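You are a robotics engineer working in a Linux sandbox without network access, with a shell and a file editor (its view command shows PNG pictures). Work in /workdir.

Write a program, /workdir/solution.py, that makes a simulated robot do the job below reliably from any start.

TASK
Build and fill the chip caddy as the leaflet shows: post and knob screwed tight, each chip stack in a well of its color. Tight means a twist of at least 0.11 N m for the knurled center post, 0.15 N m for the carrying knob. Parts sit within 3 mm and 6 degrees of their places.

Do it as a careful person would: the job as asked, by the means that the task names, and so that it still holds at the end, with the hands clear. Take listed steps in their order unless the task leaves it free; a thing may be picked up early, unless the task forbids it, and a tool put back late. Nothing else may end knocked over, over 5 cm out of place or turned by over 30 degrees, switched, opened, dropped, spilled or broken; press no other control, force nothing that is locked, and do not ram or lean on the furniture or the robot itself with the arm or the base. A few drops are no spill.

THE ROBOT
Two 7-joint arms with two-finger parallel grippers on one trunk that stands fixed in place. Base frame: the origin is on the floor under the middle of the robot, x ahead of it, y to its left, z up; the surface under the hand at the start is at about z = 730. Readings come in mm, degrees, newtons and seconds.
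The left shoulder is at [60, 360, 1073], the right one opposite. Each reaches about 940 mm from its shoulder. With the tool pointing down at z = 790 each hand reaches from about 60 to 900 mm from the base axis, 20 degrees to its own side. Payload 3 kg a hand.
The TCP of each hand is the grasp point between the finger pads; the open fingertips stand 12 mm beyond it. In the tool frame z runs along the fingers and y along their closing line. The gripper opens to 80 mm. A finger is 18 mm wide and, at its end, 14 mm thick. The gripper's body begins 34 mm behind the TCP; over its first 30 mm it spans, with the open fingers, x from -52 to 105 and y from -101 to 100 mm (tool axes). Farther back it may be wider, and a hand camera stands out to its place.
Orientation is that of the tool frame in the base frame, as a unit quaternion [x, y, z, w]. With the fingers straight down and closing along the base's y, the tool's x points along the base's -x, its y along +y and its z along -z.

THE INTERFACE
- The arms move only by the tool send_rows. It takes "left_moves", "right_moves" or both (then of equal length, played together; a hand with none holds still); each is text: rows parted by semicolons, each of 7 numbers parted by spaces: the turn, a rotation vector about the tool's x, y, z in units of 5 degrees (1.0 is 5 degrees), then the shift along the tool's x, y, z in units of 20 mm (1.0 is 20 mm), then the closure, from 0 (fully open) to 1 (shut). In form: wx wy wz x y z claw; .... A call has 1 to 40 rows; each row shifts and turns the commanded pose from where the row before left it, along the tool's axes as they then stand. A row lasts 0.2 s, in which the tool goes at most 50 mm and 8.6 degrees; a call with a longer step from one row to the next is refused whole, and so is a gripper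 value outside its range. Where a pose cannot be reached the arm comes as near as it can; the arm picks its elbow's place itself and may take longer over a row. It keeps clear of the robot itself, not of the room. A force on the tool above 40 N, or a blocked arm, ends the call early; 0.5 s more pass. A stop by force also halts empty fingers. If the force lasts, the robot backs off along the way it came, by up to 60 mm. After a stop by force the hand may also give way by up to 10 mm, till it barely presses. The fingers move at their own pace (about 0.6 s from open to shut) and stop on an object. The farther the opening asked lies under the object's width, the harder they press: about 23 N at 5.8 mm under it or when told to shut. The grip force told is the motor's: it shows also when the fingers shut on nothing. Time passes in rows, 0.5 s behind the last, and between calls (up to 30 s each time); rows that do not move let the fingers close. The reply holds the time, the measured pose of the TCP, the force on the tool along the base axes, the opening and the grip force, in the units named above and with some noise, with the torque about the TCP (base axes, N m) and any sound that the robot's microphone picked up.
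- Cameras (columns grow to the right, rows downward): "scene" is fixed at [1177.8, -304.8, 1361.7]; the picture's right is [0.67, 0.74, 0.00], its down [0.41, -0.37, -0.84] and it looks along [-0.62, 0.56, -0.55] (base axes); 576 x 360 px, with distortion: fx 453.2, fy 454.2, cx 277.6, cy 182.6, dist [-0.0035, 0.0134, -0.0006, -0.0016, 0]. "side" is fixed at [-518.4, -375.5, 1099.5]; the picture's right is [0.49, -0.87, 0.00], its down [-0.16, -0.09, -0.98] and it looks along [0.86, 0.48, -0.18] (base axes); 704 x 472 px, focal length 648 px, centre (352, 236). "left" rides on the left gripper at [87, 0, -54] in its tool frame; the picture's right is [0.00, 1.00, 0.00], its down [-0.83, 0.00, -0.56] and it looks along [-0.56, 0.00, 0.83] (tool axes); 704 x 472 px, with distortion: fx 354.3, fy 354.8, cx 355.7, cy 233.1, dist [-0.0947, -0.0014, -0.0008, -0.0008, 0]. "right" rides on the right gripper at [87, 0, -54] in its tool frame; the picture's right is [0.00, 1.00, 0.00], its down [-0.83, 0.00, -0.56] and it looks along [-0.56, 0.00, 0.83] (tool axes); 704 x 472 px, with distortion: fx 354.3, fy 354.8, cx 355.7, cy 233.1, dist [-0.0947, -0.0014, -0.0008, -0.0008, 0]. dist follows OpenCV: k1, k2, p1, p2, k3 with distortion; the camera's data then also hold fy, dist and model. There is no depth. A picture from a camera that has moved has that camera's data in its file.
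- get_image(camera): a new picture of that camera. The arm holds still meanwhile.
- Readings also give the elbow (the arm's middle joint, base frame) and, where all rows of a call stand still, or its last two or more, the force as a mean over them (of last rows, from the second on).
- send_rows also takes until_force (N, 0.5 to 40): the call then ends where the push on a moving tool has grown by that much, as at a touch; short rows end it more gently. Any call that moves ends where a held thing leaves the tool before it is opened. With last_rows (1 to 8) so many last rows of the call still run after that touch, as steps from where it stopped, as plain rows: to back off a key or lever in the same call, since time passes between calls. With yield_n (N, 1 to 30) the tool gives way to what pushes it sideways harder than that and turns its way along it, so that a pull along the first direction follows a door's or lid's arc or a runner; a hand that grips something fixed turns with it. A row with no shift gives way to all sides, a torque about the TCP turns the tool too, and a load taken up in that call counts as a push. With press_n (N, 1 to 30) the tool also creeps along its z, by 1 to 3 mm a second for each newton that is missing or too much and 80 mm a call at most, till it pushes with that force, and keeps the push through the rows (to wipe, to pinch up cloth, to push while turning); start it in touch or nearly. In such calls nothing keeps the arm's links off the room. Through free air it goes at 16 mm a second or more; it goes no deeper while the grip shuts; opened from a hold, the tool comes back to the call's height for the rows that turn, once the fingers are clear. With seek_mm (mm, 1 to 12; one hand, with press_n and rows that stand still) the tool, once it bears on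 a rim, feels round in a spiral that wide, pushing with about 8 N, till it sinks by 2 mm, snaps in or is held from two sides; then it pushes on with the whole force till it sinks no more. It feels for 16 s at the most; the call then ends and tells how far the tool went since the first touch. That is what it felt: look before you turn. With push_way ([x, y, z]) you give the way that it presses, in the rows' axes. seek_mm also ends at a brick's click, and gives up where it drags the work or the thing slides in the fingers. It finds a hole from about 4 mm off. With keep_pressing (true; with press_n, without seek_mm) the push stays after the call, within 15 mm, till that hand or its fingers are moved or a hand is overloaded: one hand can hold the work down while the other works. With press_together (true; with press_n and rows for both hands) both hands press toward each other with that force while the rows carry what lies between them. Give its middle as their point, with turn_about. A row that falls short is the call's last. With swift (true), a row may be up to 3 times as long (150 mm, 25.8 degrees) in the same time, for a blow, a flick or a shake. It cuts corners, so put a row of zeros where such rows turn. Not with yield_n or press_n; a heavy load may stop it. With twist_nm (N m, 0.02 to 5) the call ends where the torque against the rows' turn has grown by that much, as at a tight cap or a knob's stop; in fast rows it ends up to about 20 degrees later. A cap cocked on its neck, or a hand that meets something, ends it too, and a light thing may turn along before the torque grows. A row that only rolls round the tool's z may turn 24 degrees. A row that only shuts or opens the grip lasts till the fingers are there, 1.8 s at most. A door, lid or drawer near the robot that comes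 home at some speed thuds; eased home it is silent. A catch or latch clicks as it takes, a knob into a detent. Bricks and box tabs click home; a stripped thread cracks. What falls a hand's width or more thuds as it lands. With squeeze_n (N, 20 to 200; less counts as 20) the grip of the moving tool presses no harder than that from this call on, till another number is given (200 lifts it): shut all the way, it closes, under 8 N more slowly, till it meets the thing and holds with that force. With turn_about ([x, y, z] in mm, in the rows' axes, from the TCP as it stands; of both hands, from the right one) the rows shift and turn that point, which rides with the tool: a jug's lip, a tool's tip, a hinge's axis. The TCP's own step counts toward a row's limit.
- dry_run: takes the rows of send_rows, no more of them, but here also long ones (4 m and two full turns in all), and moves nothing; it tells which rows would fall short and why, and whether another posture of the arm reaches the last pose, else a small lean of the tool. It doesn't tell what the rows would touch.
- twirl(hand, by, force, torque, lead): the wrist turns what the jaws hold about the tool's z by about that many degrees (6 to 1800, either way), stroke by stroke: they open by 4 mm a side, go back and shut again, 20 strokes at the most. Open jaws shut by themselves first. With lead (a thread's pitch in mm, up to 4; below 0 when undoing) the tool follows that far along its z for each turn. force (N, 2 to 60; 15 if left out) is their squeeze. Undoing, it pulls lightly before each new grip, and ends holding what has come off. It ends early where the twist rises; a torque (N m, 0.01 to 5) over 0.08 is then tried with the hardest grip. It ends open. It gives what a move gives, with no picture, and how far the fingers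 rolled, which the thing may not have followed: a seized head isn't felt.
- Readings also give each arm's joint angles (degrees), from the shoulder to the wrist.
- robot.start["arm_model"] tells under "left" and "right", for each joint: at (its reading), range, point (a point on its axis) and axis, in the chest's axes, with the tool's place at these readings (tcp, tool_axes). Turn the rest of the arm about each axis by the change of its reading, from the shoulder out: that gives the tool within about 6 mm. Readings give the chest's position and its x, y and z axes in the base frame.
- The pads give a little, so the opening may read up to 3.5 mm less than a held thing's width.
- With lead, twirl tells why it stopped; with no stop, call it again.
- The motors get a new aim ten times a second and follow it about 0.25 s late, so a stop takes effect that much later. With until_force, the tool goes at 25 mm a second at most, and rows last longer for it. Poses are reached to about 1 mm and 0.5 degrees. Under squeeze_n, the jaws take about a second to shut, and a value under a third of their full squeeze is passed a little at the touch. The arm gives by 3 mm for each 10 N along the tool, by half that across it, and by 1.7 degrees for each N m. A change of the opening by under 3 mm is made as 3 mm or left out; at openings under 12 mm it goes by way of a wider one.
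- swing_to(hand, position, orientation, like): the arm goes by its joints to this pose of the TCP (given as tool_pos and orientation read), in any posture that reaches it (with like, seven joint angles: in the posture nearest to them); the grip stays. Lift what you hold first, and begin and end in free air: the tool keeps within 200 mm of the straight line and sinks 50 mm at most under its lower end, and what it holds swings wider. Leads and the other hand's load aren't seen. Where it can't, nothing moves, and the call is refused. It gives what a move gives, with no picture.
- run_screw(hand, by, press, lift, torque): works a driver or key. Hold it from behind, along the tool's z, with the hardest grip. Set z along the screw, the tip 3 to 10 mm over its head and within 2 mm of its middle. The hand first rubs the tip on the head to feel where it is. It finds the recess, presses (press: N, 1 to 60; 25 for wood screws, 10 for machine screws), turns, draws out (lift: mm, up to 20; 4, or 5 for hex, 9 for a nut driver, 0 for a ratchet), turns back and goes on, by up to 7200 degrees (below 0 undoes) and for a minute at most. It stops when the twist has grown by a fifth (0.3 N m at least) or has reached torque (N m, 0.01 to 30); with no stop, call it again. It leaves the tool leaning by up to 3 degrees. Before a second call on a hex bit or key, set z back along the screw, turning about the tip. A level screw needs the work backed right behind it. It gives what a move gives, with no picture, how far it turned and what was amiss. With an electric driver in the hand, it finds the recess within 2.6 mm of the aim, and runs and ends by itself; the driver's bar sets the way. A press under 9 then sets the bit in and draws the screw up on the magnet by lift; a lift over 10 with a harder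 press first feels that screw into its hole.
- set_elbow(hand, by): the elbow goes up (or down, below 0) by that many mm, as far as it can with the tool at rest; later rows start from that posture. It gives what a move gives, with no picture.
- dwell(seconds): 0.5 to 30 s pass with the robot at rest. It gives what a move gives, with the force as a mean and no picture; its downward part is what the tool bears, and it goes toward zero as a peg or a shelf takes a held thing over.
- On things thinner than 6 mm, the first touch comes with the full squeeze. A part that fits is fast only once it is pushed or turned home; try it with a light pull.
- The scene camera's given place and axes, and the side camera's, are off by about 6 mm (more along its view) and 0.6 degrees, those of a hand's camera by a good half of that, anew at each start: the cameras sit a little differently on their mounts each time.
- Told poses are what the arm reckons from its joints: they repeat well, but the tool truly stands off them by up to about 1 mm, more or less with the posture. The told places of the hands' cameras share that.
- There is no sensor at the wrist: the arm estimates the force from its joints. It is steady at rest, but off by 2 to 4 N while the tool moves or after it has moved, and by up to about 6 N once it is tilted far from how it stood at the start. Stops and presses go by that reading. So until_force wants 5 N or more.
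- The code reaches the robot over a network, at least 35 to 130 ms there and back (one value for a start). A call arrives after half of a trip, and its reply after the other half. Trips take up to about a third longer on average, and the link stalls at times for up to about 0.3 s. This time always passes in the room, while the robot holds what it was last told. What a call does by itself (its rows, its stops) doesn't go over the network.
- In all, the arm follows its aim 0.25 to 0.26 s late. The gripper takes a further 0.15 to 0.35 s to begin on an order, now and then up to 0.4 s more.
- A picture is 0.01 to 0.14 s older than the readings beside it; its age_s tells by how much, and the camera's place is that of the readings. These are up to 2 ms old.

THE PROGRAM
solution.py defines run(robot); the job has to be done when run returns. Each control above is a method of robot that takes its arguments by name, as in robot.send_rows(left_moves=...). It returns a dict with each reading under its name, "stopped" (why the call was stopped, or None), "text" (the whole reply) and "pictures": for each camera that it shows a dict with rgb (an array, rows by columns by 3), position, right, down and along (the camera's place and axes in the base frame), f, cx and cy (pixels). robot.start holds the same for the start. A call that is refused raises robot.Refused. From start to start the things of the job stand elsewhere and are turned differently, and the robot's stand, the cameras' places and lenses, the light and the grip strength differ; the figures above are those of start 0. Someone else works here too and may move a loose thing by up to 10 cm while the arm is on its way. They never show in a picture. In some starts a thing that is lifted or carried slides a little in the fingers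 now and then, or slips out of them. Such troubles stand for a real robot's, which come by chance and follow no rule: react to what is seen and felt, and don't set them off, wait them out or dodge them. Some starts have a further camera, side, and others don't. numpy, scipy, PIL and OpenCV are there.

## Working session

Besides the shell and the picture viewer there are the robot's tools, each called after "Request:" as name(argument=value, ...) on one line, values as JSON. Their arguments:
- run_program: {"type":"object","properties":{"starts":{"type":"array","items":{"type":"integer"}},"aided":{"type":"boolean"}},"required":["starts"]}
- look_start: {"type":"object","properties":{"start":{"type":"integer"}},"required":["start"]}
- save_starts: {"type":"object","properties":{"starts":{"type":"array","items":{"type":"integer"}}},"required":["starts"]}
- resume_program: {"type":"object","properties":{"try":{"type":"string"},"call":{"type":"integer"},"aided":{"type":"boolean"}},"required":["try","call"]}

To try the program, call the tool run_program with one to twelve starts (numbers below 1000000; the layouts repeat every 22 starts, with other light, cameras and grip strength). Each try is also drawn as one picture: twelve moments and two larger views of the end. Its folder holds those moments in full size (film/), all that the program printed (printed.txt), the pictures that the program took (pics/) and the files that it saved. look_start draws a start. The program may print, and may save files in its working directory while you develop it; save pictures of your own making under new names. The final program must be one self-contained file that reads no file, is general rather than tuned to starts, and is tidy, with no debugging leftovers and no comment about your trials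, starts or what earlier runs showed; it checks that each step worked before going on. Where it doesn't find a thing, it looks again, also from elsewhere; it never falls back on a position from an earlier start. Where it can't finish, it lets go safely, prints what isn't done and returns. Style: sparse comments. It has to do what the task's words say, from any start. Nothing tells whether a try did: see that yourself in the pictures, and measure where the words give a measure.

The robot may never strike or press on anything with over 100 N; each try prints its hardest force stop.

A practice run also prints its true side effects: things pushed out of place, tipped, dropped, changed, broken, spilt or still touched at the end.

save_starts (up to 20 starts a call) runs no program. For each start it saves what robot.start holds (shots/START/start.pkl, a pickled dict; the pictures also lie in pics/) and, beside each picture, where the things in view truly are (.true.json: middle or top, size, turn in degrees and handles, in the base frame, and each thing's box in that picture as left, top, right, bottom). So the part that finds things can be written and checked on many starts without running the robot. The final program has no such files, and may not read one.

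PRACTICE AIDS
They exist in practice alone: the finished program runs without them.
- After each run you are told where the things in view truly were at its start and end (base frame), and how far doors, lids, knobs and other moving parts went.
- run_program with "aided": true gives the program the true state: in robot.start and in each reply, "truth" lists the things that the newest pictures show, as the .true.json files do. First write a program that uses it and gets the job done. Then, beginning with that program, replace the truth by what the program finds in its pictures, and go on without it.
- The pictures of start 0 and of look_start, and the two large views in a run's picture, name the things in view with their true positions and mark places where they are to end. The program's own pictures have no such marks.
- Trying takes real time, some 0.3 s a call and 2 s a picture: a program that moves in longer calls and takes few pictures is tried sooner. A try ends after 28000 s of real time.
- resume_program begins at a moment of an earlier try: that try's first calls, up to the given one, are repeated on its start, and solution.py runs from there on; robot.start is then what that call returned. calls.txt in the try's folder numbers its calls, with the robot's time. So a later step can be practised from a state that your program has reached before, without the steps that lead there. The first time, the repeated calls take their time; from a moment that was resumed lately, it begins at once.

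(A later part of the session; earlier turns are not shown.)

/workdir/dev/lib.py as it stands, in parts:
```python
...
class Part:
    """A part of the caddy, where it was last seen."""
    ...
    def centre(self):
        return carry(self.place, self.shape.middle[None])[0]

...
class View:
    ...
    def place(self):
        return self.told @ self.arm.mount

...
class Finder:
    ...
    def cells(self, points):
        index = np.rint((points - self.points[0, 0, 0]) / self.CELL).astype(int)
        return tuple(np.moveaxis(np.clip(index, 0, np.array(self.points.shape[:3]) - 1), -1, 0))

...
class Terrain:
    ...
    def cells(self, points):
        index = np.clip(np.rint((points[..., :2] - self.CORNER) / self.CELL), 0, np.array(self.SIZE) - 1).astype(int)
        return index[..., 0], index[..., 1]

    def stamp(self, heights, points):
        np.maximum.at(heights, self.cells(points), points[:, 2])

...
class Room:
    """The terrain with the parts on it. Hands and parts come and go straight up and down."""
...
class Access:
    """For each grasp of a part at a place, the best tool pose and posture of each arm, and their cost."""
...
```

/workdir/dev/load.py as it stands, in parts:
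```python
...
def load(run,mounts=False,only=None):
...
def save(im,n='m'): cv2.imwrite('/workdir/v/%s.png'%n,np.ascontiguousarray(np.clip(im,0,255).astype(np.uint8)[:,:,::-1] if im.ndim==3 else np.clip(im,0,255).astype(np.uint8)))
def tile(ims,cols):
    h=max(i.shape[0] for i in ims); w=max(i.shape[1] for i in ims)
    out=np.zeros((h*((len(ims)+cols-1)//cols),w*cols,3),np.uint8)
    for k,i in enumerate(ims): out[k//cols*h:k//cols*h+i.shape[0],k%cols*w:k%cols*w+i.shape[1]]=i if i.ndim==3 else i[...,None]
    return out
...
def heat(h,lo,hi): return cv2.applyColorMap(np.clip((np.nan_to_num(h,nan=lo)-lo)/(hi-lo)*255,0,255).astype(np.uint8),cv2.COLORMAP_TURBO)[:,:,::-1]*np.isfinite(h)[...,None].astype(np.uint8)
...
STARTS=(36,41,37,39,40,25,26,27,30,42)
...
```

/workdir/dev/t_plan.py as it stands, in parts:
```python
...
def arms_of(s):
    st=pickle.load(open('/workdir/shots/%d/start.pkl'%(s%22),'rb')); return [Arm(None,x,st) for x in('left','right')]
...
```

```bash
cd /workdir && cat src/50_find.py src/55_relief.py
```

```text
# ---------------------------------------------------------------- finding the parts

def plane(xs, ys, z):
    return grid(xs, ys, [z]).reshape(len(xs), len(ys), 3)


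def share_of(views, points, materials, known=()):
    """In what share of the views each point looks like each material, where no known part may hide it."""
    total = np.zeros((len(materials),) + points.shape[:-1], np.float32)
    count = total + 0.4
    for view in views:
        pixels = view.project(points).astype(np.float32)
        free = view.open.copy()
        for part in known:
            cv2.fillConvexPoly(free, view.hull(carry(part.place, part.shape.edges[:, :3])), 0)
        for k, material in enumerate(materials):
            shown = view.materials[material] * view.open
            total[k] += sample(shown, pixels)
            count[k] += sample(np.maximum(shown, free), pixels)
    return total / count, count


def spot_base(views, z):
    """A rough pose of the base, from the ring of colours in its wells."""
    xs, ys = (np.arange(*ends, 3.0) for ends in TABLE.T)
    total, count = 0, 0.3
    for view in views:
        pixels = view.project(plane(xs, ys, z - 4))
        light, seen = np.log(sample(view.smooth, pixels) + 10), sample(view.open, pixels)[..., None]
        total, count = total + seen * (light - light.mean(-1, keepdims=True)), count + seen
    tints = dict(zip(("red", "green", "blue"), cv2.split(cv2.blur(total / count, (8, 8)))))
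    best = (-np.inf, None)
    for R in turn(UP, np.arange(-90, 90, 4.0)):
        shown = [np.roll(tints[colour], -np.rint(R @ at / 3).astype(int)[:2], (0, 1))
                 for colour, at in WELLS if colour != "white"]
        merit = np.minimum(shown, 0.45).mean(0) + np.min(shown, 0)
        i, j = np.unravel_index(merit.argmax(), merit.shape)
        if merit[i, j] > best[0]:
            best = merit[i, j], pose(R, (xs[i], ys[j], z))
    return best[1]


def spot_plate(views, z):
    """A rough pose of the guide plate, from its black face and the holes in it."""
    xs, ys = (np.arange(*ends, 3.0) for ends in TABLE.T)
    black = share_of(views, plane(xs, ys, z + 4), ["black"])[0][0]
    near = grid(np.arange(-120, 121, 3), np.arange(-120, 121, 3), [2])
    best = (-np.inf, None)
    for R in turn(UP, np.arange(-90, 90, 3.0)):
        solid = np.isfinite(PLATE.hit(1e5 * UP, near @ R - 1e5 * UP))
        rest = ~solid & (np.hypot(*near[:, :2].T) < 120)
        merit = cv2.filter2D(black, -1, (solid / solid.sum() - rest / rest.sum()).reshape(81, 81))
        i, j = np.unravel_index(merit.argmax(), merit.shape)
        if merit[i, j] > best[0]:
            best = merit[i, j], pose(R, (xs[i], ys[j], z))
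    return best[1]


def white_of(views, base):
    """The colour that a camera gives to the base's white wells."""
    floors = [at + 7 * circle(8) - WELL_DEPTH * UP for colour, at in WELLS if colour == "white"]
    pixels = [view.project(carry(base, np.concatenate(floors))) for view in views]
    return np.median(np.concatenate([sample(view.smooth, p)[sample(view.open, p) > 0.99]
                                     for view, p in zip(views, pixels)]), 0)


def colouring(part, views, others):
    """What share of the part's place shows the part's materials."""
    shown = []
    for solid, material in zip(part.shape.solids, part.materials):
        core = solid - np.r_[0, 0, -1, 1, 1.5, 1.5 * (solid[5] > 0)]
        points = carry(part.place, filling(core, 2 * part.shape.step))
        for view in views:
            seen = unhidden(view, points, others, part.shape.size)
            shown.append(sample(view.materials[material], view.project(points))[seen])
    return np.concatenate(shown).sum() / (sum(map(len, shown)) + 20)


def refine(part, views, others, ground, doubt):
    """Fits a resting part anew to the nearest views that show it."""
    others = [other for other in others if other is not part]
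    points = carry(part.place, part.shape.edges[::5, :3])
    worth = [unhidden(view, points, others, part.shape.size).mean() / np.linalg.norm(view.eye - part.centre)
             for view in views]
    views = [views[k] for k in np.argsort(worth)[::-1][:10] if worth[k] > 0]
    swing = doubt * 60 / part.shape.size
    reaches = [r for r in (9, 6, 4, 4, 2.5, 2.5) if r <= 1.5 * doubt] + [1.5, 1, 1]
    part.place, part.quality = fit(part.shape, part.place, views, [doubt] * 3 + [swing] * 3, others, reaches)

    # What stands is plumb and has its foot on the mat or the table; a frame may hide a deck's foot.
    part.put_upright()
    foot = part.place[2, 3]
    level = ground + MAT * (foot > ground + MAT / 2)
    if part.tilt < 4 and abs(foot - level) < (12 if part.name == "deck" else 3):
        plumb = pose(along(UP, part.place[:3, 0]), (*part.centre[:2], level))
        part.place, part.quality = fit(part.shape, plumb, views, [doubt, doubt, 0.05, 0.01, 0.01, swing], others,
                                       (2.5, 1.5, 1))


class Finder:
    """Looks for small parts in a box of space, by the materials that the views agree on."""

    CELL = 3.5

    def __init__(self, views, box, ground, known, names):
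        self.views, self.ground, self.known = views, ground, known
        axes = [np.arange(*ends, self.CELL) for ends in (*box.T, (ground - 4, ground + 118))]
        self.points = grid(*axes).reshape(*map(len, axes), 3).astype(np.float32)
        self.materials = sorted({material for name in names for material in KINDS[name][1]})
        tall = [part for part in known if part.shape.size < 100]
        shares = share_of(views, self.points.reshape(len(axes[0]), -1, 3), self.materials, tall)[0]
        self.votes = shares.reshape(-1, *self.points.shape[:3]) ** 2
        self.random = np.random.default_rng(len(views) + len(known))
        for part in known:
            self.clear(part)

    def cells(self, points):
        index = np.rint((points - self.points[0, 0, 0]) / self.CELL).astype(int)
        return tuple(np.moveaxis(np.clip(index, 0, np.array(self.points.shape[:3]) - 1), -1, 0))

    def clear(self, part):
        box = tuple(slice(a, b + 1) for a, b in self.cells(part.centre + np.outer((-1, 1), [part.shape.size + 8] * 3)))
        points = self.points[box]
        self.votes[(slice(None), *box)] *= part.distance(points.reshape(-1, 3)).reshape(points.shape[:3]) > 2.5

    def seeds(self, name, count):
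        shape, materials, _ = KINDS[name]
        field = gaussian_filter(self.votes[self.materials.index(materials[0])], shape.solids[0, 4] / 2 / self.CELL)
        field = field[:, :, self.points[0, 0, :, 2] < self.ground + 30 + shape.high / 2].max(2)
        for _ in range(count):
            i, j = np.unravel_index(field.argmax(), field.shape)
            if field[i, j] < 0.06:
                return
            yield self.points[i, j, 0]
            cv2.circle(field, (int(j), int(i)), int((shape.radius + 10) / self.CELL), 0, -1)

    def guess(self, name, seed):
        """The resting pose near the seed that best fills the votes and leaves few around it."""
        shape, materials, _ = KINDS[name]
        random = self.random
        probes = random.uniform(-1, 1, (6000, 3)) * (np.array([shape.radius, shape.radius, shape.high / 2]) + 8)
        gaps = shape.distance(probes + shape.middle)
        inner, outer = np.flatnonzero(gaps.min(1) < -1.5)[:70], np.flatnonzero(np.abs(gaps.min(1) - 6) < 2)[:70]
        chosen = np.r_[inner, outer]
        layers = np.array([self.materials.index(m) for m in materials])[gaps[chosen].argmin(1)]
        weights = np.r_[np.full(len(inner), 1 / len(inner)), np.full(len(outer), -0.8 / len(outer))]
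        corners = shape.edges[::4, :3] - shape.middle

        # Heading, tilt, x, y, and how far above the table the part's lowest point is.
        count = 900
        trials = np.c_[random.uniform(0, 360, count), random.choice([0, 0, 0, 20, 45, 70, 90, 90, 90, 100], count),
                       seed[:2] + random.normal(0, shape.size / 3.5, (count, 2)),
                       random.choice([0, MAT, MAT, MAT + 5, MAT + BASE_HEIGHT], count)]
        for scatter in (1, 0.7, 0.5, 0.35, 0.25, 0):
            R = turn(UP, trials[:, 0]) @ turn(X, trials[:, 1])
            centres = np.c_[trials[:, 2:4], self.ground + np.clip(trials[:, 4], 0, 36) - (R[:, 2] @ corners.T).min(1)]
            merit = self.votes[(layers, *self.cells(carry(pose(R, centres), probes[chosen])))] @ weights
            merit -= 0.004 * np.maximum(trials[:, 4] - MAT, 0)
            order = np.argsort(-merit)[:30]
            trials = np.repeat(trials[order], 12, 0)
            trials += scatter * random.normal(0, (14, 10, 5, 5, 3), trials.shape) * (random.random(trials.shape) < 0.6)
        best = order[0]
        return merit[best], pose(R[best], centres[best] - R[best] @ shape.middle)

    def find(self, name, count, least):
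        """Adds the best few parts of this name to the known ones, if their outlines agree well enough."""
        guesses = sorted((self.guess(name, seed) for seed in self.seeds(name, 3 * count + 8)), key=lambda g: -g[0])
        tried, fitted = [], []
        for merit, place in guesses:
            part = Part(name, place)
            if merit < 0.08 or len(fitted) >= count and len(tried) >= count + 2:
                break
            if any(np.linalg.norm(part.centre - c) < 6 for c in tried) or any(part.overlaps(f[1]) for f in fitted):
                continue
            tried.append(part.centre)
            refine(part, self.views, self.known, self.ground, 4)
            if 0.3 < part.quality < 0.6:
                refine(part, self.views, self.known, self.ground, 4)
            merit = part.quality * colouring(part, self.views, self.known)
            if DEBUG: DEBUG.append((name, merit, part.quality, merit, place, part))
            if part.quality > least and merit > 0.5 * least and part.lowest > self.ground - 5:
                fitted.append((merit, part))
        for _, part in sorted(fitted, key=lambda f: -f[0]):
            if count and not any(part.overlaps(other) for other in self.known):
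                self.known.append(part)
                self.clear(part)
                count -= 1


DEBUG = None
# ---------------------------------------------------------------- what is in the way

SHEET_HEIGHT = 275


def stereo_points(views, ground):
    """Points of the room on which the pictures of neighbouring views agree, with the view they come from."""
    lens = np.array([[88.0, 0, 96], [0, 88, 62], [0, 0, 1]])
    finer = np.diag([3, 3, 1]) @ lens
    images = []
    for view in views:
        rays = np.c_[grid(range(372), range(576))[:, ::-1], np.ones(372 * 576)] @ np.linalg.inv(finer).T
        light = np.log(view.smooth.mean(2) + 8)
        detail = (cv2.GaussianBlur(light, (0, 0), 1.1) - cv2.GaussianBlur(light, (0, 0), 5)) * view.open
        images.append(sample(detail, view.project(carry(view.place, 100 * rays).reshape(372, 576, 3))))
    pixels = np.c_[grid(range(124), range(192))[:, ::-1], np.ones(124 * 192)]
    points = []
    for k, view in enumerate(views):
        own = images[k][::3, ::3]
        power = cv2.blur(own * own, (5, 5)) + 2e-5
        to_rays = view.place[:3, :3] @ np.linalg.inv(lens)
        drops = -1 / np.linspace(1 / (view.eye[2] - ground + 15), 1 / 90, 230)
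        nearest = np.argsort([np.linalg.norm(other.eye - view.eye) for other in views])[1:4]
        scores = np.zeros((len(nearest), len(drops), *own.shape), np.float32)
        for score, j in zip(scores, nearest):
            for i, drop in enumerate(drops):
                warp = finer @ views[j].place[:3, :3].T @ (np.eye(3) + np.outer(view.eye - views[j].eye, UP) / drop)
                other = cv2.warpPerspective(images[j], warp @ to_rays, own.shape[::-1],
                                            flags=cv2.INTER_LINEAR | cv2.WARP_INVERSE_MAP)
                score[i] = cv2.blur(own * other, (5, 5)) / np.sqrt(power * (cv2.blur(other * other, (5, 5)) + 2e-5))
        agreed = (scores.sum(0) - scores.min(0)) / 2
        rays = pixels @ to_rays.T
        found = view.eye + rays * (drops[agreed.argmax(0).ravel()] / np.minimum(rays[:, 2], -0.01))[:, None]
        points.append(found[agreed.max(0).ravel() > 0.72])
    return points


class Terrain:
    """Height maps of the ground and of the things on it that are no parts of the caddy."""

    CELL = 2.0
    CORNER = np.array([0.0, -700.0])
    SIZE = (620, 750)

    def __init__(self, views, ground, parts):
        self.xs, self.ys = (corner + self.CELL * np.arange(size) for corner, size in zip(self.CORNER, self.SIZE))
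        (mat,), (mat_views,) = share_of(views, plane(self.xs, self.ys, ground + MAT), ["mat"], parts)
        (table,), (table_views,) = share_of(views, plane(self.xs, self.ys, ground), ["table"], parts)
        patches = cv2.morphologyEx(((mat > 0.5) & (mat_views > 2.5)).astype(np.uint8), cv2.MORPH_OPEN, disc(2))
        patches = cv2.morphologyEx(patches, cv2.MORPH_CLOSE, disc(6))
        largest = max(cv2.findContours(patches, cv2.RETR_EXTERNAL, cv2.CHAIN_APPROX_NONE)[0], key=cv2.contourArea)
        corners = np.rint(cv2.boxPoints(cv2.minAreaRect(largest))).astype(np.int32)
        on_mat = cv2.fillConvexPoly(np.zeros(self.SIZE, np.uint8), corners, 1)
        self.level = (ground + MAT * on_mat).astype(np.float32)

        # Low things show as ground that is not bare; what the parts hide counts as bare.
        bare, seen = np.where(on_mat, mat, table), np.where(on_mat, mat_views, table_views)
        rim = cv2.morphologyEx(on_mat, cv2.MORPH_GRADIENT, disc(2)) > 0
        self.litter = (ramp(bare + 0.9 / seen, 0.6, 0.3) * ~rim).astype(np.float32)
        unfit = (self.litter > 0.5) | rim | ((on_mat == 0) & (table < 0.4))
        self.room = cv2.distanceTransform((~unfit).astype(np.uint8), cv2.DIST_L2, 5) * self.CELL
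        self.fixed = np.maximum(self.level, self.tall_things(views, ground, parts))

        # Beyond the table's far side there may be a wall.
        far_side = np.percentile(np.nonzero((table > 0.5) & (table_views > 1.5))[1], 99.9)
        self.fixed[self.xs > TABLE[0, 0], int(far_side):] = ground + 450

    def cells(self, points):
        index = np.clip(np.rint((points[..., :2] - self.CORNER) / self.CELL), 0, np.array(self.SIZE) - 1).astype(int)
        return index[..., 0], index[..., 1]

    def stamp(self, heights, points):
        np.maximum.at(heights, self.cells(points), points[:, 2])

    def tall_things(self, views, ground, parts):
        clouds = stereo_points([view for view in views if view.eye[2] > ground + 330], ground)
        clouds = [cloud[cloud[:, 2] > ground + MAT + 12] for cloud in clouds]
        points = np.concatenate(clouds)
        backing = sum(cKDTree(cloud).query(points, distance_upper_bound=5)[0] < 5 for cloud in clouds)
        points = points[backing >= 3]
        points = points[np.min([part.distance(points) for part in parts], 0) > 18]
        heights = np.zeros(self.SIZE, np.float32)
        self.stamp(heights, points)
        _, labels, sizes, _ = cv2.connectedComponentsWithStats(cv2.dilate((heights > 0).astype(np.uint8), disc(4)))
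        heights *= sizes[labels, cv2.CC_STAT_AREA] > 600

        # A sloping sheet, such as the leaflet, goes on down to the table and up beyond what was seen.
        floor = plane(self.xs, self.ys, 1)
        for label in np.flatnonzero(sizes[1:, cv2.CC_STAT_AREA] > 600) + 1:
            own = points[labels[self.cells(points)] == label]
            terms, near = np.c_[own[:, :2], np.ones(len(own))], np.ones(len(own), bool)
            for limit in (40, 20, 12, 8, 6):
                slope = np.linalg.lstsq(terms[near], own[near, 2], rcond=None)[0]
                near = np.abs(terms @ slope - own[:, 2]) < limit
            if near.mean() > 0.5 and 0.7 < np.hypot(*slope[:2]) < 4:
                across = unit(np.cross(UP, slope))
                low, high = np.percentile(own[near] @ across, (0.2, 99.8))
                sheet = np.minimum(floor @ slope + 2, ground + SHEET_HEIGHT)
                heights = np.maximum(heights, sheet * (np.abs(floor @ across - (low + high) / 2) < (high - low) / 2 + 12))
        return cv2.morphologyEx(heights.astype(np.float32), cv2.MORPH_CLOSE, disc(8))
```

```bash
cd /workdir && cat src/60_plan.py dev/t_plan.py dev/t_find.py dev/t_base.py dev/load.py dev/devtools.py dev/build.py solution.py
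```

```text
# ---------------------------------------------------------------- planning

def shell(low, high, step):
    """Points on the faces of a box."""
    points = grid(*[span(a, b, step) for a, b in zip(low, high)])
    return points[((points == low) | (points == high)).any(1)]


# The gripper's body, the box on its back, the camera's bracket and the camera, in the tool frame.
HAND = np.concatenate([shell((-32, -101, -100), (32, 101, -34), 10), shell((-52, -18, -78), (-32, 18, -40), 9),
                       shell((32, -16, -78), (84, 16, -56), 9),
                       carry(pose(turn(Y, -34), (86, 0, -60)), shell((-13, -17, -13), (13, 17, 13), 8))])


def finger_points(opening):
    sections = np.array(FINGER[::-1], float)
    points = []
    for z in span(*sections[[0, -1], 0], 4):
        half, inner, outer = (np.interp(z, sections[:, 0], column) for column in sections.T[1:])
        ring = grid(span(-half, half, 4.5), span(inner, outer, 4.7) + opening / 2, [z])
        points.append(ring[(np.abs(ring[:, 0]) == half) | np.isin(ring[:, 1], ring[[0, -1], 1]) | (z == FINGER[0][0])])
    return np.concatenate([np.concatenate(points) * (1, side, 1) for side in (1, -1)])


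class Room:
    """The terrain with the parts on it. Hands and parts come and go straight up and down."""

    def __init__(self, terrain, parts):
        self.terrain = terrain
        heights = terrain.fixed.copy()
        for part in parts:
            terrain.stamp(heights, part.body)
        self.widened = {margin: cv2.dilate(heights, disc(margin / terrain.CELL)) for margin in (2, 6, 10, 16)}
        self.widened[44] = cv2.dilate(heights, np.ones((45, 45)))

    def gap(self, points, margin):
        """How far the lowest of each set of points is above what lies within the margin of them."""
        return np.min(points[..., 2] - self.widened[margin][self.terrain.cells(points)], -1)

    def crowding(self, tools, opening, target=None):
        """The cost of how little room the hand has at each pose; infinite where it has none."""
        fingers, hand = carry(tools, finger_points(opening)), carry(tools, HAND)
        cost = (2 * (self.gap(fingers, 6) < 1) + 0.6 * (self.gap(fingers, 10) < 1)
                + 1.5 * (self.gap(hand, 10) < 8) + 0.4 * (self.gap(hand, 16) < 14))
        cost[(self.gap(fingers, 2) < 1) | (self.gap(hand, 6) < 4)] = np.inf
        points = np.concatenate([fingers, hand], 1)
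        cells = self.terrain.cells(points)
        cost += 4 * np.max(self.terrain.litter[cells] * (points[..., 2] < self.terrain.level[cells] + 13), 1)
        if target:
            own = np.zeros_like(self.terrain.fixed)
            self.terrain.stamp(own, target.body)
            cost[np.min(points[..., 2] - own[cells], 1) < 1.5] = np.inf
        return cost

    def postures(self, arm, tools, near=None, step=6.0):
        """For each tool pose the arm's best joint angles, and what they cost."""
        linkage = arm.linkage
        joints, which = linkage.postures(tools, step)
        spare = np.minimum(joints - linkage.low, linkage.high - joints)
        usable = (spare.min(1) > 7) & (joints[:, 3] > 36) & (np.abs(joints[:, [0, 2]]).max(1) < 135)
        joints, which, spare = joints[usable], which[usable], spare[usable]
        links = linkage.forward(joints)[1]
        elbow = (links[:, 0] - linkage.shoulder) * (1, np.sign(linkage.shoulder[1]), 1)
        cost = (np.sum(ramp(spare, 35, 7) ** 2, 1) * 1.5 + ramp(joints[:, 3], 65, 36) ** 2 * 2
                + ramp(np.abs(joints[:, 5]), 25, 0) + ramp(elbow[:, 2], 260, -60) * 2
                + ramp(elbow[:, 1], 40, 200) * 2 + ramp(elbow[:, 1], -160, -300) * 2
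                + np.abs(joints - (arm.joints if near is None else near)).max(1) / (300 if near is None else 20))
        cost[self.gap(links, 44) < 62] = np.inf
        order = np.lexsort((cost, which))
        reached, first = np.unique(which[order], return_index=True)
        best, costs = np.zeros((len(tools), 7)), np.full(len(tools), np.inf)
        best[reached], costs[reached] = joints[order[first]], cost[order[first]]
        return best, costs


class Grasps:
    """Ways to hold one kind of part: the tool's pose in the part's frame, the width held, and a cost."""

    def __init__(self, shape):
        heights, balance, weight = GRIPS[shape]
        flat = shape is DECK
        leans = [0] if shape is PLATE else np.outer((1, -1), (0, 12, 24, 36, 45, 54, 66, 78, 90, 126, 144)).ravel()[1:]
        sides = (0, 90) if flat else range(0, 180, 15) if shape is PLATE else (0,)
        self.poses, self.widths, self.costs = [], [], []
        for side, lean, height, shallow in itertools.product(sides, leans, heights, (0, 3.5, 7)):
            if shallow and (abs(lean) < 30 or shape is STACK):
                continue
            solid = next(solid for solid in shape.solids if solid[2] < height < solid[3])
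            self.poses.append(pose(turn(UP, side)) @ pose(turn(Y, lean) @ DOWN, (shallow * np.sign(lean), 0, height))
                              @ pose(p=-PAD_MIDDLE * UP))
            self.widths.append(2 * solid[5 if flat and side == 0 else 4])
            self.costs.append(0.1 * shallow + 1.5 * ramp(solid[3] - height, 9, 0) + (flat and side == 0)
                              + weight * abs(height - balance) * (0.2 + abs(np.sin(np.radians(lean)))))
        self.poses, self.widths, self.costs = map(np.array, (self.poses, self.widths, self.costs))
        self.spins = pose(turn(UP, np.arange(0.0, 360, 180 if shape in (DECK, PLATE) else 15)))


PAD_MIDDLE = 3.5
# Heights at which the middle of the pads may hold a part, the height of its balance point, and a cost per mm between.
GRIPS = {STACK: ((42, 54, 64, 70, 76), 41.5, 0.03), DECK: ((45, 58, 68, 75, 82), 44.5, 0.015),
         PILLAR: ((25, 31, 37), 25.5, 0), POST: ((18, 25, 34), 20, 0), KNOB: ((53.5,), 35, 0), PLATE: ((16.5,), 3, 0)}
GRASPS = {shape: Grasps(shape) for shape in GRIPS}


class Access:
    """For each grasp of a part at a place, the best tool pose and posture of each arm, and their cost."""

    def __init__(self, part, room, arms, picking, tilt_cost=0.5):
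        self.part, grasps = part, GRASPS[part.shape]
        frame = part.place
        if part.shape not in (DECK, PLATE) and part.tilt > 2:
            frame = pose(along(frame[:3, 2], UP), frame[:3, 3])
        frames = frame @ grasps.spins
        if picking and part.reversible:
            frames = np.concatenate([frames, frame @ part.shape.reversal @ grasps.spins])
        tools = frames[None] @ grasps.poses[:, None]
        tilt = angle(tools[..., :3, 2], -UP)
        roll = np.abs(angle(tools[..., :3, 1], UP) - 90)
        cost = np.where((tilt < 62) & (roll < 20), tilt_cost * (tilt / 45) ** 2 + roll / 8, np.inf)
        for width in np.unique(grasps.widths):
            chosen = np.isfinite(cost) & (grasps.widths == width)[:, None]
            if chosen.any():
                cost[chosen] += room.crowding(tools[chosen], width + (GAPE if picking else RELEASE), picking and part)
        self.ways = {}
        chosen = np.isfinite(cost)
        for arm in arms:
            joints, total = np.zeros(cost.shape + (7,)), cost.copy()
            joints[chosen], strain = room.postures(arm, tools[chosen], step=10)
            total[chosen] += strain
            best = np.arange(len(cost)), total.argmin(1)
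            self.ways[arm] = total[best], tools[best], joints[best], frames[best[1]]


GAPE, RELEASE = 10, 7  # how much wider than a part the fingers are before they take it, and after they let go


class Transfer:
    """The best way to take a part from one place and put it at another with one arm."""

    def __init__(self, source, target):
        self.part, self.target, self.cost = source.part, target.part, np.inf
        grasps = GRASPS[self.part.shape]
        for arm, (cost, tools, joints, frames) in source.ways.items():
            total = cost + target.ways[arm][0] + grasps.costs + 0.7 * (arm.side == "right")
            k = total.argmin()
            if total[k] < self.cost:
                self.cost, self.arm, self.width, self.grasp = total[k], arm, grasps.widths[k], grasps.poses[k]
                self.pick, self.pick_joints = tools[k], joints[k]
                self.put, self.put_joints = target.ways[arm][1][k], target.ways[arm][2][k]
from load import *
from lib import *
import time
def arms_of(s):
    st=pickle.load(open('/workdir/shots/%d/start.pkl'%(s%22),'rb')); return [Arm(None,x,st) for x in('left','right')]
def desc(t):
    if not np.isfinite(t.cost): return 'none'
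    g=t.grasp; return '%s c%.1f lean%.0f h%.0f tilts %.0f/%.0f'%(t.arm.side[0],t.cost,angle_about(Y,-UP,g[:3,2]) if abs(g[1,2])<.01 else angle(-UP,g[:3,2]),(g@[0,0,3.5,1])[2],angle(t.pick[:3,2],-UP),angle(t.put[:3,2],-UP))
if __name__=='__main__':
  for s in [int(a) for a in sys.argv[1:]] or STARTS:
    vs,_,T=survey(s); parts=[Part(*p) for p in pickle.load(open('/workdir/dev/found%d.pkl'%s,'rb'))]; arms=arms_of(s)
    ter=Terrain(vs,T[2,3]-29,parts); pickle.dump(ter,open('/workdir/dev/ter%d.pkl'%s,'wb')); print('==',s,'wall',ter.ys[np.argmax(ter.fixed[450]>1100)]-T[1,3])
    seats=[('post',pose(p=(0,0,5)))]+[('pillar',pose(p=a-8*UP)) for a in SOCKETS]+[('plate',pose(p=35*UP))]+[('deck',pose(p=a-8.4*UP)) for a in POCKETS]+[(c+' stack',pose(p=a-8.4*UP)) for k in('red','white','blue','green') for c,a in WELLS if c==k]+[('knob',pose(p=63*UP))]
    t=time.time(); line=''
    for name,loc in seats:
        tr=[]
        for p in parts:
            if p.name==name and not p.seated:
                room=Room(ter,[q for q in parts if q is not p]); a=Access(p,room,arms,True); b=Access(Part(name,T@loc),room,arms,False,1.0); tr.append((Transfer(a,b),a,b))
        x,a,b=min(tr,key=lambda x:x[0].cost)
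        if x.cost>5: print('  ',name,x.part.centre.round(),'tilt %.0f'%x.part.tilt,desc(x),'pick',[round(float(w[0].min()),1) for w in a.ways.values()],'put',[round(float(w[0].min()),1) for w in b.ways.values()])
        else: line+=' %s:%.1f%s'%(name[:3],x.cost,x.arm.side[0])
        x.part.place=T@loc; x.part.seated=True
    print('  ',line,'%.0fs'%(time.time()-t))
from load import *
from lib import *
import time
NM={'brass pillar':'pillar','purple card deck':'deck','guide plate':'plate','caddy base':'base'}
res={}
for s in [int(a) for a in sys.argv[1:] if a!='-v'] or STARTS:
    vs,arms,T=survey(s); t=time.time(); lib.DEBUG=[0]
    g=T[2,3]-29; base=Part('base',T); plate=Part('plate',spot_plate(vs,T[2,3]-20)); refine(plate,vs,[base],g,3); known=[base,plate]
    t0=time.time()-t; passes=0
    for least in (0.56,0.5,0.45):
        miss={n:k[2]-sum(p.name==n for p in known) for n,k in KINDS.items()}; miss={n:c for n,c in miss.items() if c}
        if not miss: break
        F=Finder(vs,TABLE,g,known,miss); passes+=1
        for n,c in miss.items(): F.find(n,c,least)
    for p in known[2:]: refine(p,vs,known,g,1.5)
    t1=time.time()-t; ter=Terrain(vs,g,known); print('passes',passes,end=' ')
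    im=heat(ter.fixed,720,1000); im=(im*(1-0.6*(ter.litter*(ter.fixed<745))[...,None])).astype(np.uint8); im[ter.room>25]//=2; im[ter.room>25]+=100
    for p in known: im[ter.cells(carry(p.place,p.shape.edges[:,:3]))]=255
    save(im[80:560,180:700][::-1,::-1],'t%d'%s); pickle.dump(ter,open('/workdir/dev/ter%d.pkl'%s,'wb'))
    tr=truth(s); line=''
    for p in known[1:]:
        c=[np.array(x['centre'])-p.centre for x in tr if NM.get(x['name'],x['name'].replace(' chip',''))==p.name]
        e=min(np.linalg.norm(x) for x in c) if c else -1
        if e>3 or p.quality<0.6: line+=' %s:%.1f/%.2f/%.0f'%(p.name[:3],e,p.quality,p.tilt)
    print(s,len(known),'t %.1f %.1f %.1f'%(t0,t1,time.time()-t),line)
    rej=[d for d in lib.DEBUG[1:] if d[5] not in known and not any(d[5].overlaps(k) for k in known)]; acc=[d for d in lib.DEBUG[1:] if d[5] in known]
    print('   min accepted',[(d[0],round(float(d[1]),2),round(d[2],2),round(float(d[3]),2)) for d in sorted(acc,key=lambda d:d[3])[:2]],'max rejected',[(d[0],round(float(d[1]),2),round(d[2],2),round(float(d[3]),2),d[5].centre.round()) for d in sorted(rej,key=lambda d:-d[3])[:2]])
    if '-v' in sys.argv:
        for d in lib.DEBUG[1:]: print(d[0],'%.2f %.2f %.2f'%d[1:4],d[5].centre,d[5] in known)
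    res[s]=[(p.name,p.place) for p in known]
    save(tile([overlay(v,[(p.shape,p.place) for p in known],col=(0,255,255)) for v in (vs[4],vs[9],vs[11],vs[-2])],2),'f%d'%s)
    pickle.dump(res[s],open('/workdir/dev/found%d.pkl'%s,'wb'))
save(tile([cv2.imread('/workdir/v/t%d.png'%s)[::2,::2,::-1] for s in res],5))
from load import *
from lib import *
import time,pickle
out={}
for s in STARTS:
    vs,arms=load('012_start%d'%s); L=[v for v in vs if v.arm.side=='left']; R=[v for v in vs if v.arm.side=='right']
    t=time.time(); T=spot_base(L[:13],759); t1=time.time()-t
    T,q=fit(BASE,T,L[3:8],[10,10,3,.01,.01,5],reaches=(8,5,3))
    T,q=fit(BASE,T,L,[5,5,3,.01,.01,3],reaches=(5,3,2,1.2,1,1),arm=arms['left'])
    T2,q2=fit(BASE,T,R,[1,1,.5,.01,.01,.2],reaches=(6,4,3,2,1.2,1,1),arm=arms['right'])
    tr=[x for x in truth(s) if x['name']=='caddy base'][0]
    f=lambda M:np.r_[M[:3,3],rotation_vector(M[:3,:3])]
    print(s,tr['centre'][:2],f(T)[[0,1,2,5]],'%.2f'%q,f(arms['left'].mount),'| R',(f(T2)-f(T))[[0,1,2,5]],'%.2f'%q2,f(arms['right'].mount),'%.1f %.1f'%(t1,time.time()-t))
    out[s]=(T,arms['left'].mount,arms['right'].mount)
pickle.dump(out,open('/workdir/dev/calib.pkl','wb'))
ims=[overlay(v,[(BASE,T)])*(0.6+0.4*v.open[...,None]) for v in (L[14],L[15],R[0],R[-1])]
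save(tile([i.astype(np.uint8) for i in ims],2))
import sys,glob,json,re,os
sys.path.insert(0,'/workdir/dev')
import numpy as np, cv2, lib
np.set_printoptions(suppress=True,precision=2,linewidth=170)
class FakeArm:
    def __init__(s,side): s.side=side; s.mount=np.eye(4)
def rundir(run):
    g=glob.glob('/workdir/runs/%s'%run) or glob.glob('/workdir/runs/%s*'%run); return g[0]
def load(run,mounts=False,only=None):
    d=rundir(run); fs=[f for f in sorted(glob.glob(d+'/pics/*.png'),key=lambda f:int(os.path.basename(f).split('_')[0])) if '/000_' not in f]
    meta=[json.loads(l) for l in open(d+'/views.jsonl')]
    fs=fs[len(fs)-len(meta):]
    arms={s:FakeArm(s) for s in('left','right')}; vs=[]
    for f,m in zip(fs,meta):
        a=arms[m['side']]; a.opening=m['opening']; a.camera=np.array(m['camera'])
        if mounts: a.mount=np.array(m['mount'])
        if only is not None and m['n'] not in only: continue
        j=json.load(open(f[:-4]+'.json')); j['rgb']=cv2.imread(f)[:,:,::-1]
        v=lib.View(j,a); v.file=f; v.n=m['n']; vs.append(v)
    return vs,arms
def save(im,n='m'): cv2.imwrite('/workdir/v/%s.png'%n,np.ascontiguousarray(np.clip(im,0,255).astype(np.uint8)[:,:,::-1] if im.ndim==3 else np.clip(im,0,255).astype(np.uint8)))
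def tile(ims,cols):
    h=max(i.shape[0] for i in ims); w=max(i.shape[1] for i in ims)
    out=np.zeros((h*((len(ims)+cols-1)//cols),w*cols,3),np.uint8)
    for k,i in enumerate(ims): out[k//cols*h:k//cols*h+i.shape[0],k%cols*w:k%cols*w+i.shape[1]]=i if i.ndim==3 else i[...,None]
    return out
def truth(start):
    seen=[]
    for f in glob.glob('/workdir/shots/%d/pics/*.true.json'%(start%22)):
        for t in json.load(open(f))['things']:
            if not any(s['name']==t['name'] and s['centre']==t['centre'] for s in seen): seen.append(t)
    return seen
def heat(h,lo,hi): return cv2.applyColorMap(np.clip((np.nan_to_num(h,nan=lo)-lo)/(hi-lo)*255,0,255).astype(np.uint8),cv2.COLORMAP_TURBO)[:,:,::-1]*np.isfinite(h)[...,None].astype(np.uint8)
def overlay(v,items,s=1,col=(255,255,0)):
    im=cv2.resize(v.rgb,None,fx=s,fy=s,interpolation=cv2.INTER_CUBIC)
    for shape,T in items:
        P,_=shape.outline(lib.carry(lib.inverse(T),v.eye[None])[0])
        for u in (v.project(lib.carry(T,P))+.5)*s-.5:
            x,y=int(round(u[0])),int(round(u[1]))
            if 0<=x<im.shape[1] and 0<=y<im.shape[0]: im[y,x]=col
    return im
def crop(v,shape,T,size=200,others=(),mm=None):
    c=lib.carry(T,shape.middle[None])[0]; u=v.project(c); r=(mm or shape.size*1.25)*v.focal[0]/np.linalg.norm(c-v.eye)*1.15; s=size/2/r
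    M=np.array([[s,0,size/2-u[0]*s],[0,s,size/2-u[1]*s]]); im=cv2.warpAffine(v.rgb,M,(size,size),flags=cv2.INTER_CUBIC)
    for sh,TT,col in [(shape,T,(0,255,255))]+[(a,b,(255,0,255)) for a,b in others]:
        P,_=sh.outline(lib.carry(lib.inverse(TT),v.eye[None])[0])
        for q in v.project(lib.carry(TT,P))*s+M[:,2]:
            x,y=int(round(q[0])),int(round(q[1]))
            if 0<=x<size and 0<=y<size: im[y,x]=col
    return im
STARTS=(36,41,37,39,40,25,26,27,30,42)
import pickle
def survey(s):
    vs,arms=load('012_start%d'%s); T,arms['left'].mount,arms['right'].mount=pickle.load(open('/workdir/dev/calib.pkl','rb'))[s]
    for v in vs: v.mask_fingers()
    for a in arms.values(): a.white=lib.white_of([v for v in vs if v.arm is a],T)
    return vs,arms,T

COL=dict(brass=(255,200,0),wood=(130,70,20),black=(90,90,90),purple=(200,0,255),red=(255,0,0),green=(0,255,0),blue=(0,80,255),white=(255,255,255),mat=(60,50,20),table=(0,50,60))
def classes(v): return np.clip(sum(m[...,None]*np.array(COL[k]) for k,m in v.materials.items()),0,255).astype(np.uint8)
import numpy as np, json, time, os
import lib
np.set_printoptions(suppress=True,precision=2,linewidth=170)
def instrument(m=lib):
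    """log every call into log.txt, and the views' openings"""
    orig=m.Arm.call
    def call(s,control,**a):
        t=time.time(); st=orig(s,control,**a); r=s.readings
        instrument.n+=1
        with open('log.txt','a') as f:
            o={k:v for k,v in a.items() if not k.endswith('_moves') and k not in('like','orientation','hand')}
            n=sum(v.count(';')+1 for k,v in a.items() if k.endswith('_moves'))
            extra=[x for x in r['text'].split('\n') if x and not x.startswith(('left_','right_','chest','time','left joints','right joints','stopped'))] if control!='get_image' else ''
            f.write(f"{instrument.n} {s.side[0]} {control} n{n} {o} t={r['time']:.1f} p={np.array(s.reading('tool_pos'))} F={s.reading('ft_force')} w={s.opening}/{s.reading('grip_force')} {st or ''} {extra} ({time.time()-t:.1f}s)\n")
        if control=='get_image':
            with open('views.jsonl','a') as f: f.write(json.dumps(dict(n=instrument.n,side=s.side,opening=s.opening,camera=s.camera.tolist(),mount=s.mount.tolist(),joints=s.joints.tolist()))+'\n')
        return st
    instrument.n=0
    m.Arm.call=call
def best(arm,T):
    L=arm.linkage; Q=L.postures(T)
    if not len(Q): return None
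    m=np.minimum(Q-L.low,L.high-Q); el=L.forward(Q)[1][:,0]
    c=(np.maximum(0,30-m)**2).sum(1)/100+(1400-el[:,2])/50+np.abs(Q-arm.joints).max(1)/60+np.maximum(0,np.abs(el[:,1])-400)/20
    return Q[np.argmin(c)]
import glob,sys
s='\n\n'.join(open(f).read().rstrip()+'\n' for f in sorted(glob.glob('/workdir/src/*.py')))
open('/workdir/dev/lib.py','w').write(s)
if 'final' in sys.argv: open('/workdir/solution.py','w').write(s)
import sys; sys.path.insert(0,'/workdir/dev')
from lib import *
import devtools as D, json
def run(robot):
    D.instrument()
    rd=dict(robot.start); L=Arm(robot,'left',rd); R=Arm(robot,'right',rd)
    b=np.array([t for t in robot.start['truth'] if t['name']=='caddy base'][0]['centre'],float)
    def go(a,T):
        d,s=apart(a.pose,T)
        if s<10: a.move(T)
        else:
            q=D.best(a,T)
            if q is None: print('no ik',T[:3,3]); return False
            a.swing(T,q)
        return True
    go(R,pose(DOWN,(380,-450,1080)))
    def shot(a,eye,tgt,head=X):
        if go(a,a.aimed(np.array(eye,float),np.array(tgt,float),np.array(head,float))): a.picture()
    for x,ys in ((310,(330,200,70)),(480,(-20,100,220,340)),(640,(330,210,90))):
        for y in ys: shot(L,(x,y,1140),(x+110,y,740))
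    for y in (130,240,350): shot(L,(880,y,1130),(820,y,740),-X)
    for e,h in (((0,20,280),-Y),((0,0,280),X),((-150,0,230),X),((-40,-150,230),Y+X*.3)):
        shot(L,b+e,b,h)
    go(L,pose(DOWN,(330,400,1150)))
    for e,h in (((-40,-80,280),X),((-150,-60,230),X),((-40,-170,230),Y+X*.3)):
        shot(R,b+e,b,h)
    for x,y in ((500,-130),(660,-130)): shot(R,(x,y,1080),(x+110,y+80,740))
    for y in (-130,-20): shot(R,(870,y,1080),(810,y+60,740),-X)
```

View /workdir/start0/pics/000_scene.png

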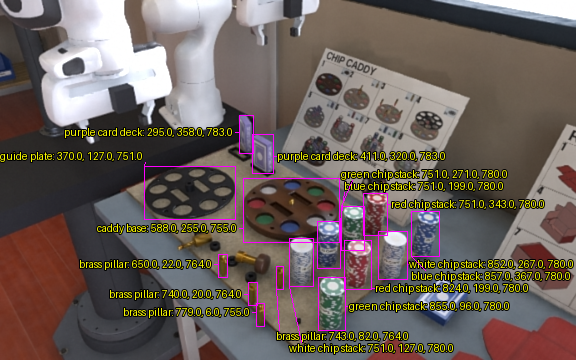

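```bash
cd /workdir/dev && python3 build.py && cat > t_list.py <<'E'
from load import *
from lib import *
for s in [int(a) for a in sys.argv[1:]] or STARTS:
    parts=[Part(*p) for p in pickle.load(open('/workdir/dev/found%d.pkl'%s,'rb'))]
    print('==',s,parts[0].place[:3,3].round())
    print('  '+' | '.join('%s %s t%.0f h%.0f'%(p.name[:3],p.centre.round().astype(int).tolist(),p.tilt,np.degrees(np.arctan2(p.place[1,2],p.place[0,2]))) for p in parts[1:] if p.tilt>3 or p.centre[0]>830))
E
python3 t_list.py; python3 - <<'E'
import json,glob
import numpy as np
# all layouts: farthest things
for s in range(22):
    seen=[]
    for f in glob.glob('/workdir/shots/%d/pics/*.true.json'%s):
        for t in json.load(open(f))['things']:
            if not any(x['name']==t['name'] and x['centre']==t['centre'] for x in seen): seen.append(t)
    far=[(t['name'][:9],[round(c) for c in t['centre']]) for t in seen if min(np.hypot(t['centre'][0]-60,t['centre'][1]-360),np.hypot(t['centre'][0]-60,t['centre'][1]+360))>815]
    print(s,len(seen),far)
E
```

```text
== 36 [588. 204. 759.]
  blu [809, 361, 773] t45 h86 | whi [915, 223, 762] t71 h-0 | kno [522, -44, 749] t91 h-67 | pos [635, -39, 751] t90 h-46 | pil [843, -21, 765] t0 h108
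== 41 [588. 205. 760.]
  gre [840, 87, 781] t0 h-153 | blu [636, -102, 750] t90 h-82 | blu [837, 321, 781] t0 h3 | whi [843, 251, 781] t0 h111 | dec [319, 348, 745] t86 h-156 | kno [809, -16, 755] t81 h-163 | pos [701, 26, 751] t89 h-74 | pil [835, 196, 765] t0 h94 | pil [699, -67, 736] t90 h77
== 37 [590. 199. 759.]
  gre [691, -107, 749] t90 h85 | blu [857, 383, 749] t89 h93 | whi [847, 211, 781] t0 h132 | dec [279, 385, 738] t89 h-79 | kno [867, 57, 751] t70 h139 | pos [563, 22, 750] t89 h180 | pil [536, -64, 736] t89 h106
== 39 [588. 255. 759.]
  blu [928, 376, 749] t90 h2 | dec [308, 402, 744] t86 h-136 | kno [832, 6, 750] t70 h128 | pos [613, 62, 750] t90 h-98 | pil [688, -15, 737] t89 h44
== 40 [588. 155. 760.]
  red [842, 113, 781] t0 h-117 | gre [675, -149, 750] t90 h-83 | blu [841, 267, 781] t0 h-119 | dec [315, 289, 782] t17 h90 | kno [578, -22, 760] t93 h60 | pos [591, -54, 752] t89 h98 | pil [846, -46, 765] t0 h75 | pil [807, -111, 737] t89 h81 | pil [525, -110, 738] t88 h88
== 25 [591. 200. 760.]
  gre [846, 63, 781] t0 h-144 | blu [850, 302, 781] t0 h-76 | whi [762, -104, 749] t90 h95 | whi [859, 210, 781] t0 h121 | kno [864, -11, 751] t69 h-114 | pos [749, 24, 750] t90 h27 | pil [627, -76, 737] t90 h35
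== 26 [582. 197. 759.]
  red [917, 133, 749] t90 h-6 | kno [831, -62, 749] t70 h77 | pos [671, -97, 741] t90 h-157 | pil [862, 0, 756] t0 h39 | pil [690, -59, 738] t81 h140
== 27 [592. 303. 759.]
  red [857, 236, 781] t0 h39 | kno [860, 129, 748] t92 h1 | pos [772, 87, 750] t90 h30 | pil [671, 67, 746] t89 h-98
== 30 [593. 256. 760.]
  red [842, 186, 782] t0 h6 | gre [830, 118, 782] t0 h-11 | kno [741, 16, 749] t92 h-98 | pos [767, 48, 750] t92 h78 | pil [519, -8, 737] t89 h90
== 42 [588. 304. 760.]
  blu [848, 402, 782] t0 h158 | whi [747, 0, 751] t89 h94 | pos [739, 112, 752] t90 h-85
0 16 [('green chi', [855, 96, 780])]
1 16 [('green chi', [843, 81, 780])]
2 16 [('green chi', [852, 16, 780]), ('red chip ', [850, 93, 780])]
3 16 [('green chi', [846, 63, 780])]
4 16 [('brass pil', [863, -1, 755]), ('red chip ', [917, 132, 750])]
5 16 []
6 16 [('red chip ', [851, 137, 780])]
7 16 []
8 16 []
9 16 [('blue chip', [918, 365, 749])]
10 16 []
11 16 [('green chi', [839, 71, 780]), ('blue chip', [925, 313, 749])]
12 16 [('red chip ', [832, -27, 780])]
13 16 [('red chip ', [851, 150, 780])]
14 16 [('brass pil', [843, -20, 764]), ('white chi', [915, 224, 761])]
15 16 [('brass pil', [805, 2, 764])]
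16 16 []
17 16 [('blue chip', [927, 376, 749])]
18 16 [('brass pil', [847, -46, 764]), ('green chi', [824, 27, 780]), ('red chip ', [842, 113, 780])]
19 16 [('green chi', [839, 87, 780])]
20 16 []
21 16 [('green chi', [848, 81, 780]), ('blue chip', [930, 308, 749])]
```

```bash
cd /workdir && python3 - <<'E'
import pickle,numpy as np
np.set_printoptions(suppress=True,precision=1,linewidth=170)
st=pickle.load(open('shots/0/start.pkl','rb'))
m=st['arm_model']['left']
for k,v in m.items(): print(k,np.array(v))
print(st.keys())
E
```

```text
at [  2.1 -29.    0.6 145.    0.3  64.    2.4]
range [[-164.  164.]
 [ -99.   99.]
 [-164.  164.]
 [   6.  174.]
 [-164.  164.]
 [ -33.  179.]
 [-209.  119.]]
point [[ 60.  360.    0. ]
 [ 60.  360.    0. ]
 [-93.1 365.5 276.4]
 [-21.1 362.1 316.4]
 [359.8 345.5 222.1]
 [359.8 345.5 222.1]
 [447.8 341.8 115.1]]
axis [[ 0.   0.  -1. ]
 [ 0.   1.   0. ]
 [ 0.5 -0.  -0.9]
 [ 0.   1.   0. ]
 [-0.9  0.   0.4]
 [ 0.   1.   0. ]
 [-0.   0.   1. ]]
slides [False False False False False False False]
tcp [447.9 341.8  15.1]
tool_axes [[-1.  0. -0.]
 [ 0.  1.  0.]
 [ 0.  0. -1.]]
dict_keys(['stopped', 'text', 'time', 'left_tool_pos', 'left_orientation', 'left_ft_force', 'left_torque', 'left_grip_width', 'left_grip_force', 'left_joint angles', 'left_elbow', 'right_tool_pos', 'right_orientation', 'right_ft_force', 'right_torque', 'right_grip_width', 'right_grip_force', 'right_joint angles', 'right_elbow', 'chest position', 'chest axes', 'pictures', 'arm_model'])
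```

```bash
cd /workdir && ls runs | head -40; grep -l twirl runs/*/calls.txt; for f in $(grep -l twirl runs/*/calls.txt); do d=$(dirname $f); echo $d; tail -25 $d/printed.txt | cut -c1-420; done | tail -60
```

```text
003_start0
004_start0
005_start0
006_start0
007_start0
008_start0
009_start0
010_start0
011_start14
011_start19
012_start25
012_start26
012_start27
012_start30
012_start36
012_start37
012_start39
012_start40
012_start41
012_start42
runs/008_start0/calls.txt
runs/008_start0
go l err [ 0.35  0.16 -0.6 ] [ 0.   0.1 -0.2] t 40.1 [515.  103.7 776.4] F [-1.3, -0.7, -1.5] T [-0.02, -0.07, 0.05] w 36.0 0.0 None [] 1.4s
still t 41.3 [515.  103.8 776.3] F [-2.3, -0.4, -1.9] T [0.03, -0.18, 0.09] w 23.2 23.0 None [] 2.7s
go l err [-0.2  0.1  0.1] [ 0.   0.  -0.2] t 45.0 [587.7 253.9 814.3] F [-1.4, 0.6, -1.1] T [-0.02, -0.1, -0.02] w 23.2 23.3 None [] 1.3s
go l err [0.1 0.6 5.1] [ 0.   0.1 -0.1] t 47.2 [588.  254.4 802.3] F [-0.8, -0.2, -2.1] T [0.16, -0.11, -0.04] w 23.2 22.8 stopped in row 8 (left hand): the force on the tool changed by as much as was asked; the commanded pose now lies on the row's line, as far along as the tool got ["stopped in row 8 (left hand): the force on the tool changed by as much as was asked; the commanded pose now lies on the row's line, as
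still t 53.5 [585.9 255.3 801.1] F [0.2, -1.6, -2.6] T [-0.05, -0.19, 0.04] w 22.8 22.9 stopped in row 2 (left hand): it sank and bears again, or is held from two sides; the commanded pose is now the measured one ['the left tool went since the first touch: [-1.9, 1.0, -1.0]', 'stopped in row 2 (left hand): it sank and bears again, or is held from two sides; the commanded pose is now the measured one'] 15.4s
twirl t 122.9 [580.6 261.2 798.6] F [-0.9, 1.3, -3.0] T [-0.12, -0.23, -0.03] w 36.0 0.0 the twist at the wrist rose to the torque asked for ['fingers rolled: 1066.0', 'strokes: 8', 'stopped: the twist at the wrist rose to the torque asked for'] 111.2s
{'stopped': 'the twist at the wrist rose to the torque asked for', 'time': 122.9, 'fingers rolled': 1066.0, 'strokes': 8, 'pictures': {}}
twirl t 134.7 [580.5 261.4 798.3] F [-1.5, 1.6, 0.3] T [-0.17, -0.07, -0.02] w 36.0 0.1 the twist at the wrist rose to the torque asked for ['fingers rolled: 2.0', 'strokes: 2', 'stopped: the twist at the wrist rose to the torque asked for'] 16.8s
go l err [-0.4 -0.2 -0.1] [0.1 0.  0.2] t 138.7 [587.5 253.6 877.1] F [-1.8, -0.3, -1.5] T [-0.07, -0.14, -0.01] w 40.0 0.0 None [] 3.0s
```

```bash
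cd /workdir/dev && cat > t_why.py <<'E'
from t_plan import *
def world(s):
    parts=[Part(*p) for p in pickle.load(open('/workdir/dev/found%d.pkl'%s,'rb'))]
    return parts,pickle.load(open('/workdir/dev/ter%d.pkl'%s,'rb')),arms_of(s)
def topview(parts,ter,c,half=130,s=3):
    room=Room(ter,parts); h=ter.fixed.copy()
    for p in parts: ter.stamp(h,p.body)
    im=heat(h,720,860); im=(im*(1-0.6*(ter.litter*(h<745))[...,None])).astype(np.uint8)
    i,j=ter.cells(np.array(c,float)); k=half//2
    return cv2.resize(im[i-k:i+k,j-k:j+k][::-1,::-1],None,fx=s,fy=s,interpolation=cv2.INTER_NEAREST)
if __name__=='__main__':
  ims=[]
  for s,c in ((36,(843,-21)),(41,(701,26)),(41,(835,196)),(37,(857,383))):
    parts,ter,arms=world(s); p=min(parts,key=lambda p:np.linalg.norm(p.centre[:2]-c))
    ims.append(topview(parts,ter,c))
    for label,others in(('all',[q for q in parts if q is not p]),('alone',[])):
        a=Access(p,Room(ter,others),arms,True); print(s,p.name,label,[round(float(w[0].min()),1) for w in a.ways.values()])
    for q in parts:
        if q is not p and np.linalg.norm(q.centre-p.centre)<140:
            a=Access(p,Room(ter,[r for r in parts if r not in(p,q)]),arms,True); c=[round(float(w[0].min()),1) for w in a.ways.values()]
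            if min(c)<99: print('    without',q.name,q.centre.round(),c)
  save(tile(ims,4))
E
python3 t_why.py
```

```text
36 pillar all [inf, inf]
36 pillar alone [2.9, 2.2]
    without green stack [745.   7. 781.] [7.4, 2.3]
41 post all [inf, inf]
41 post alone [1.0, 1.4]
    without white stack [752.  77. 781.] [1.7, 1.4]
    without knob [809. -16. 755.] [inf, 3.5]
41 pillar all [inf, inf]
41 pillar alone [1.4, inf]
37 blue stack all [inf, inf]
37 blue stack alone [inf, inf]
```

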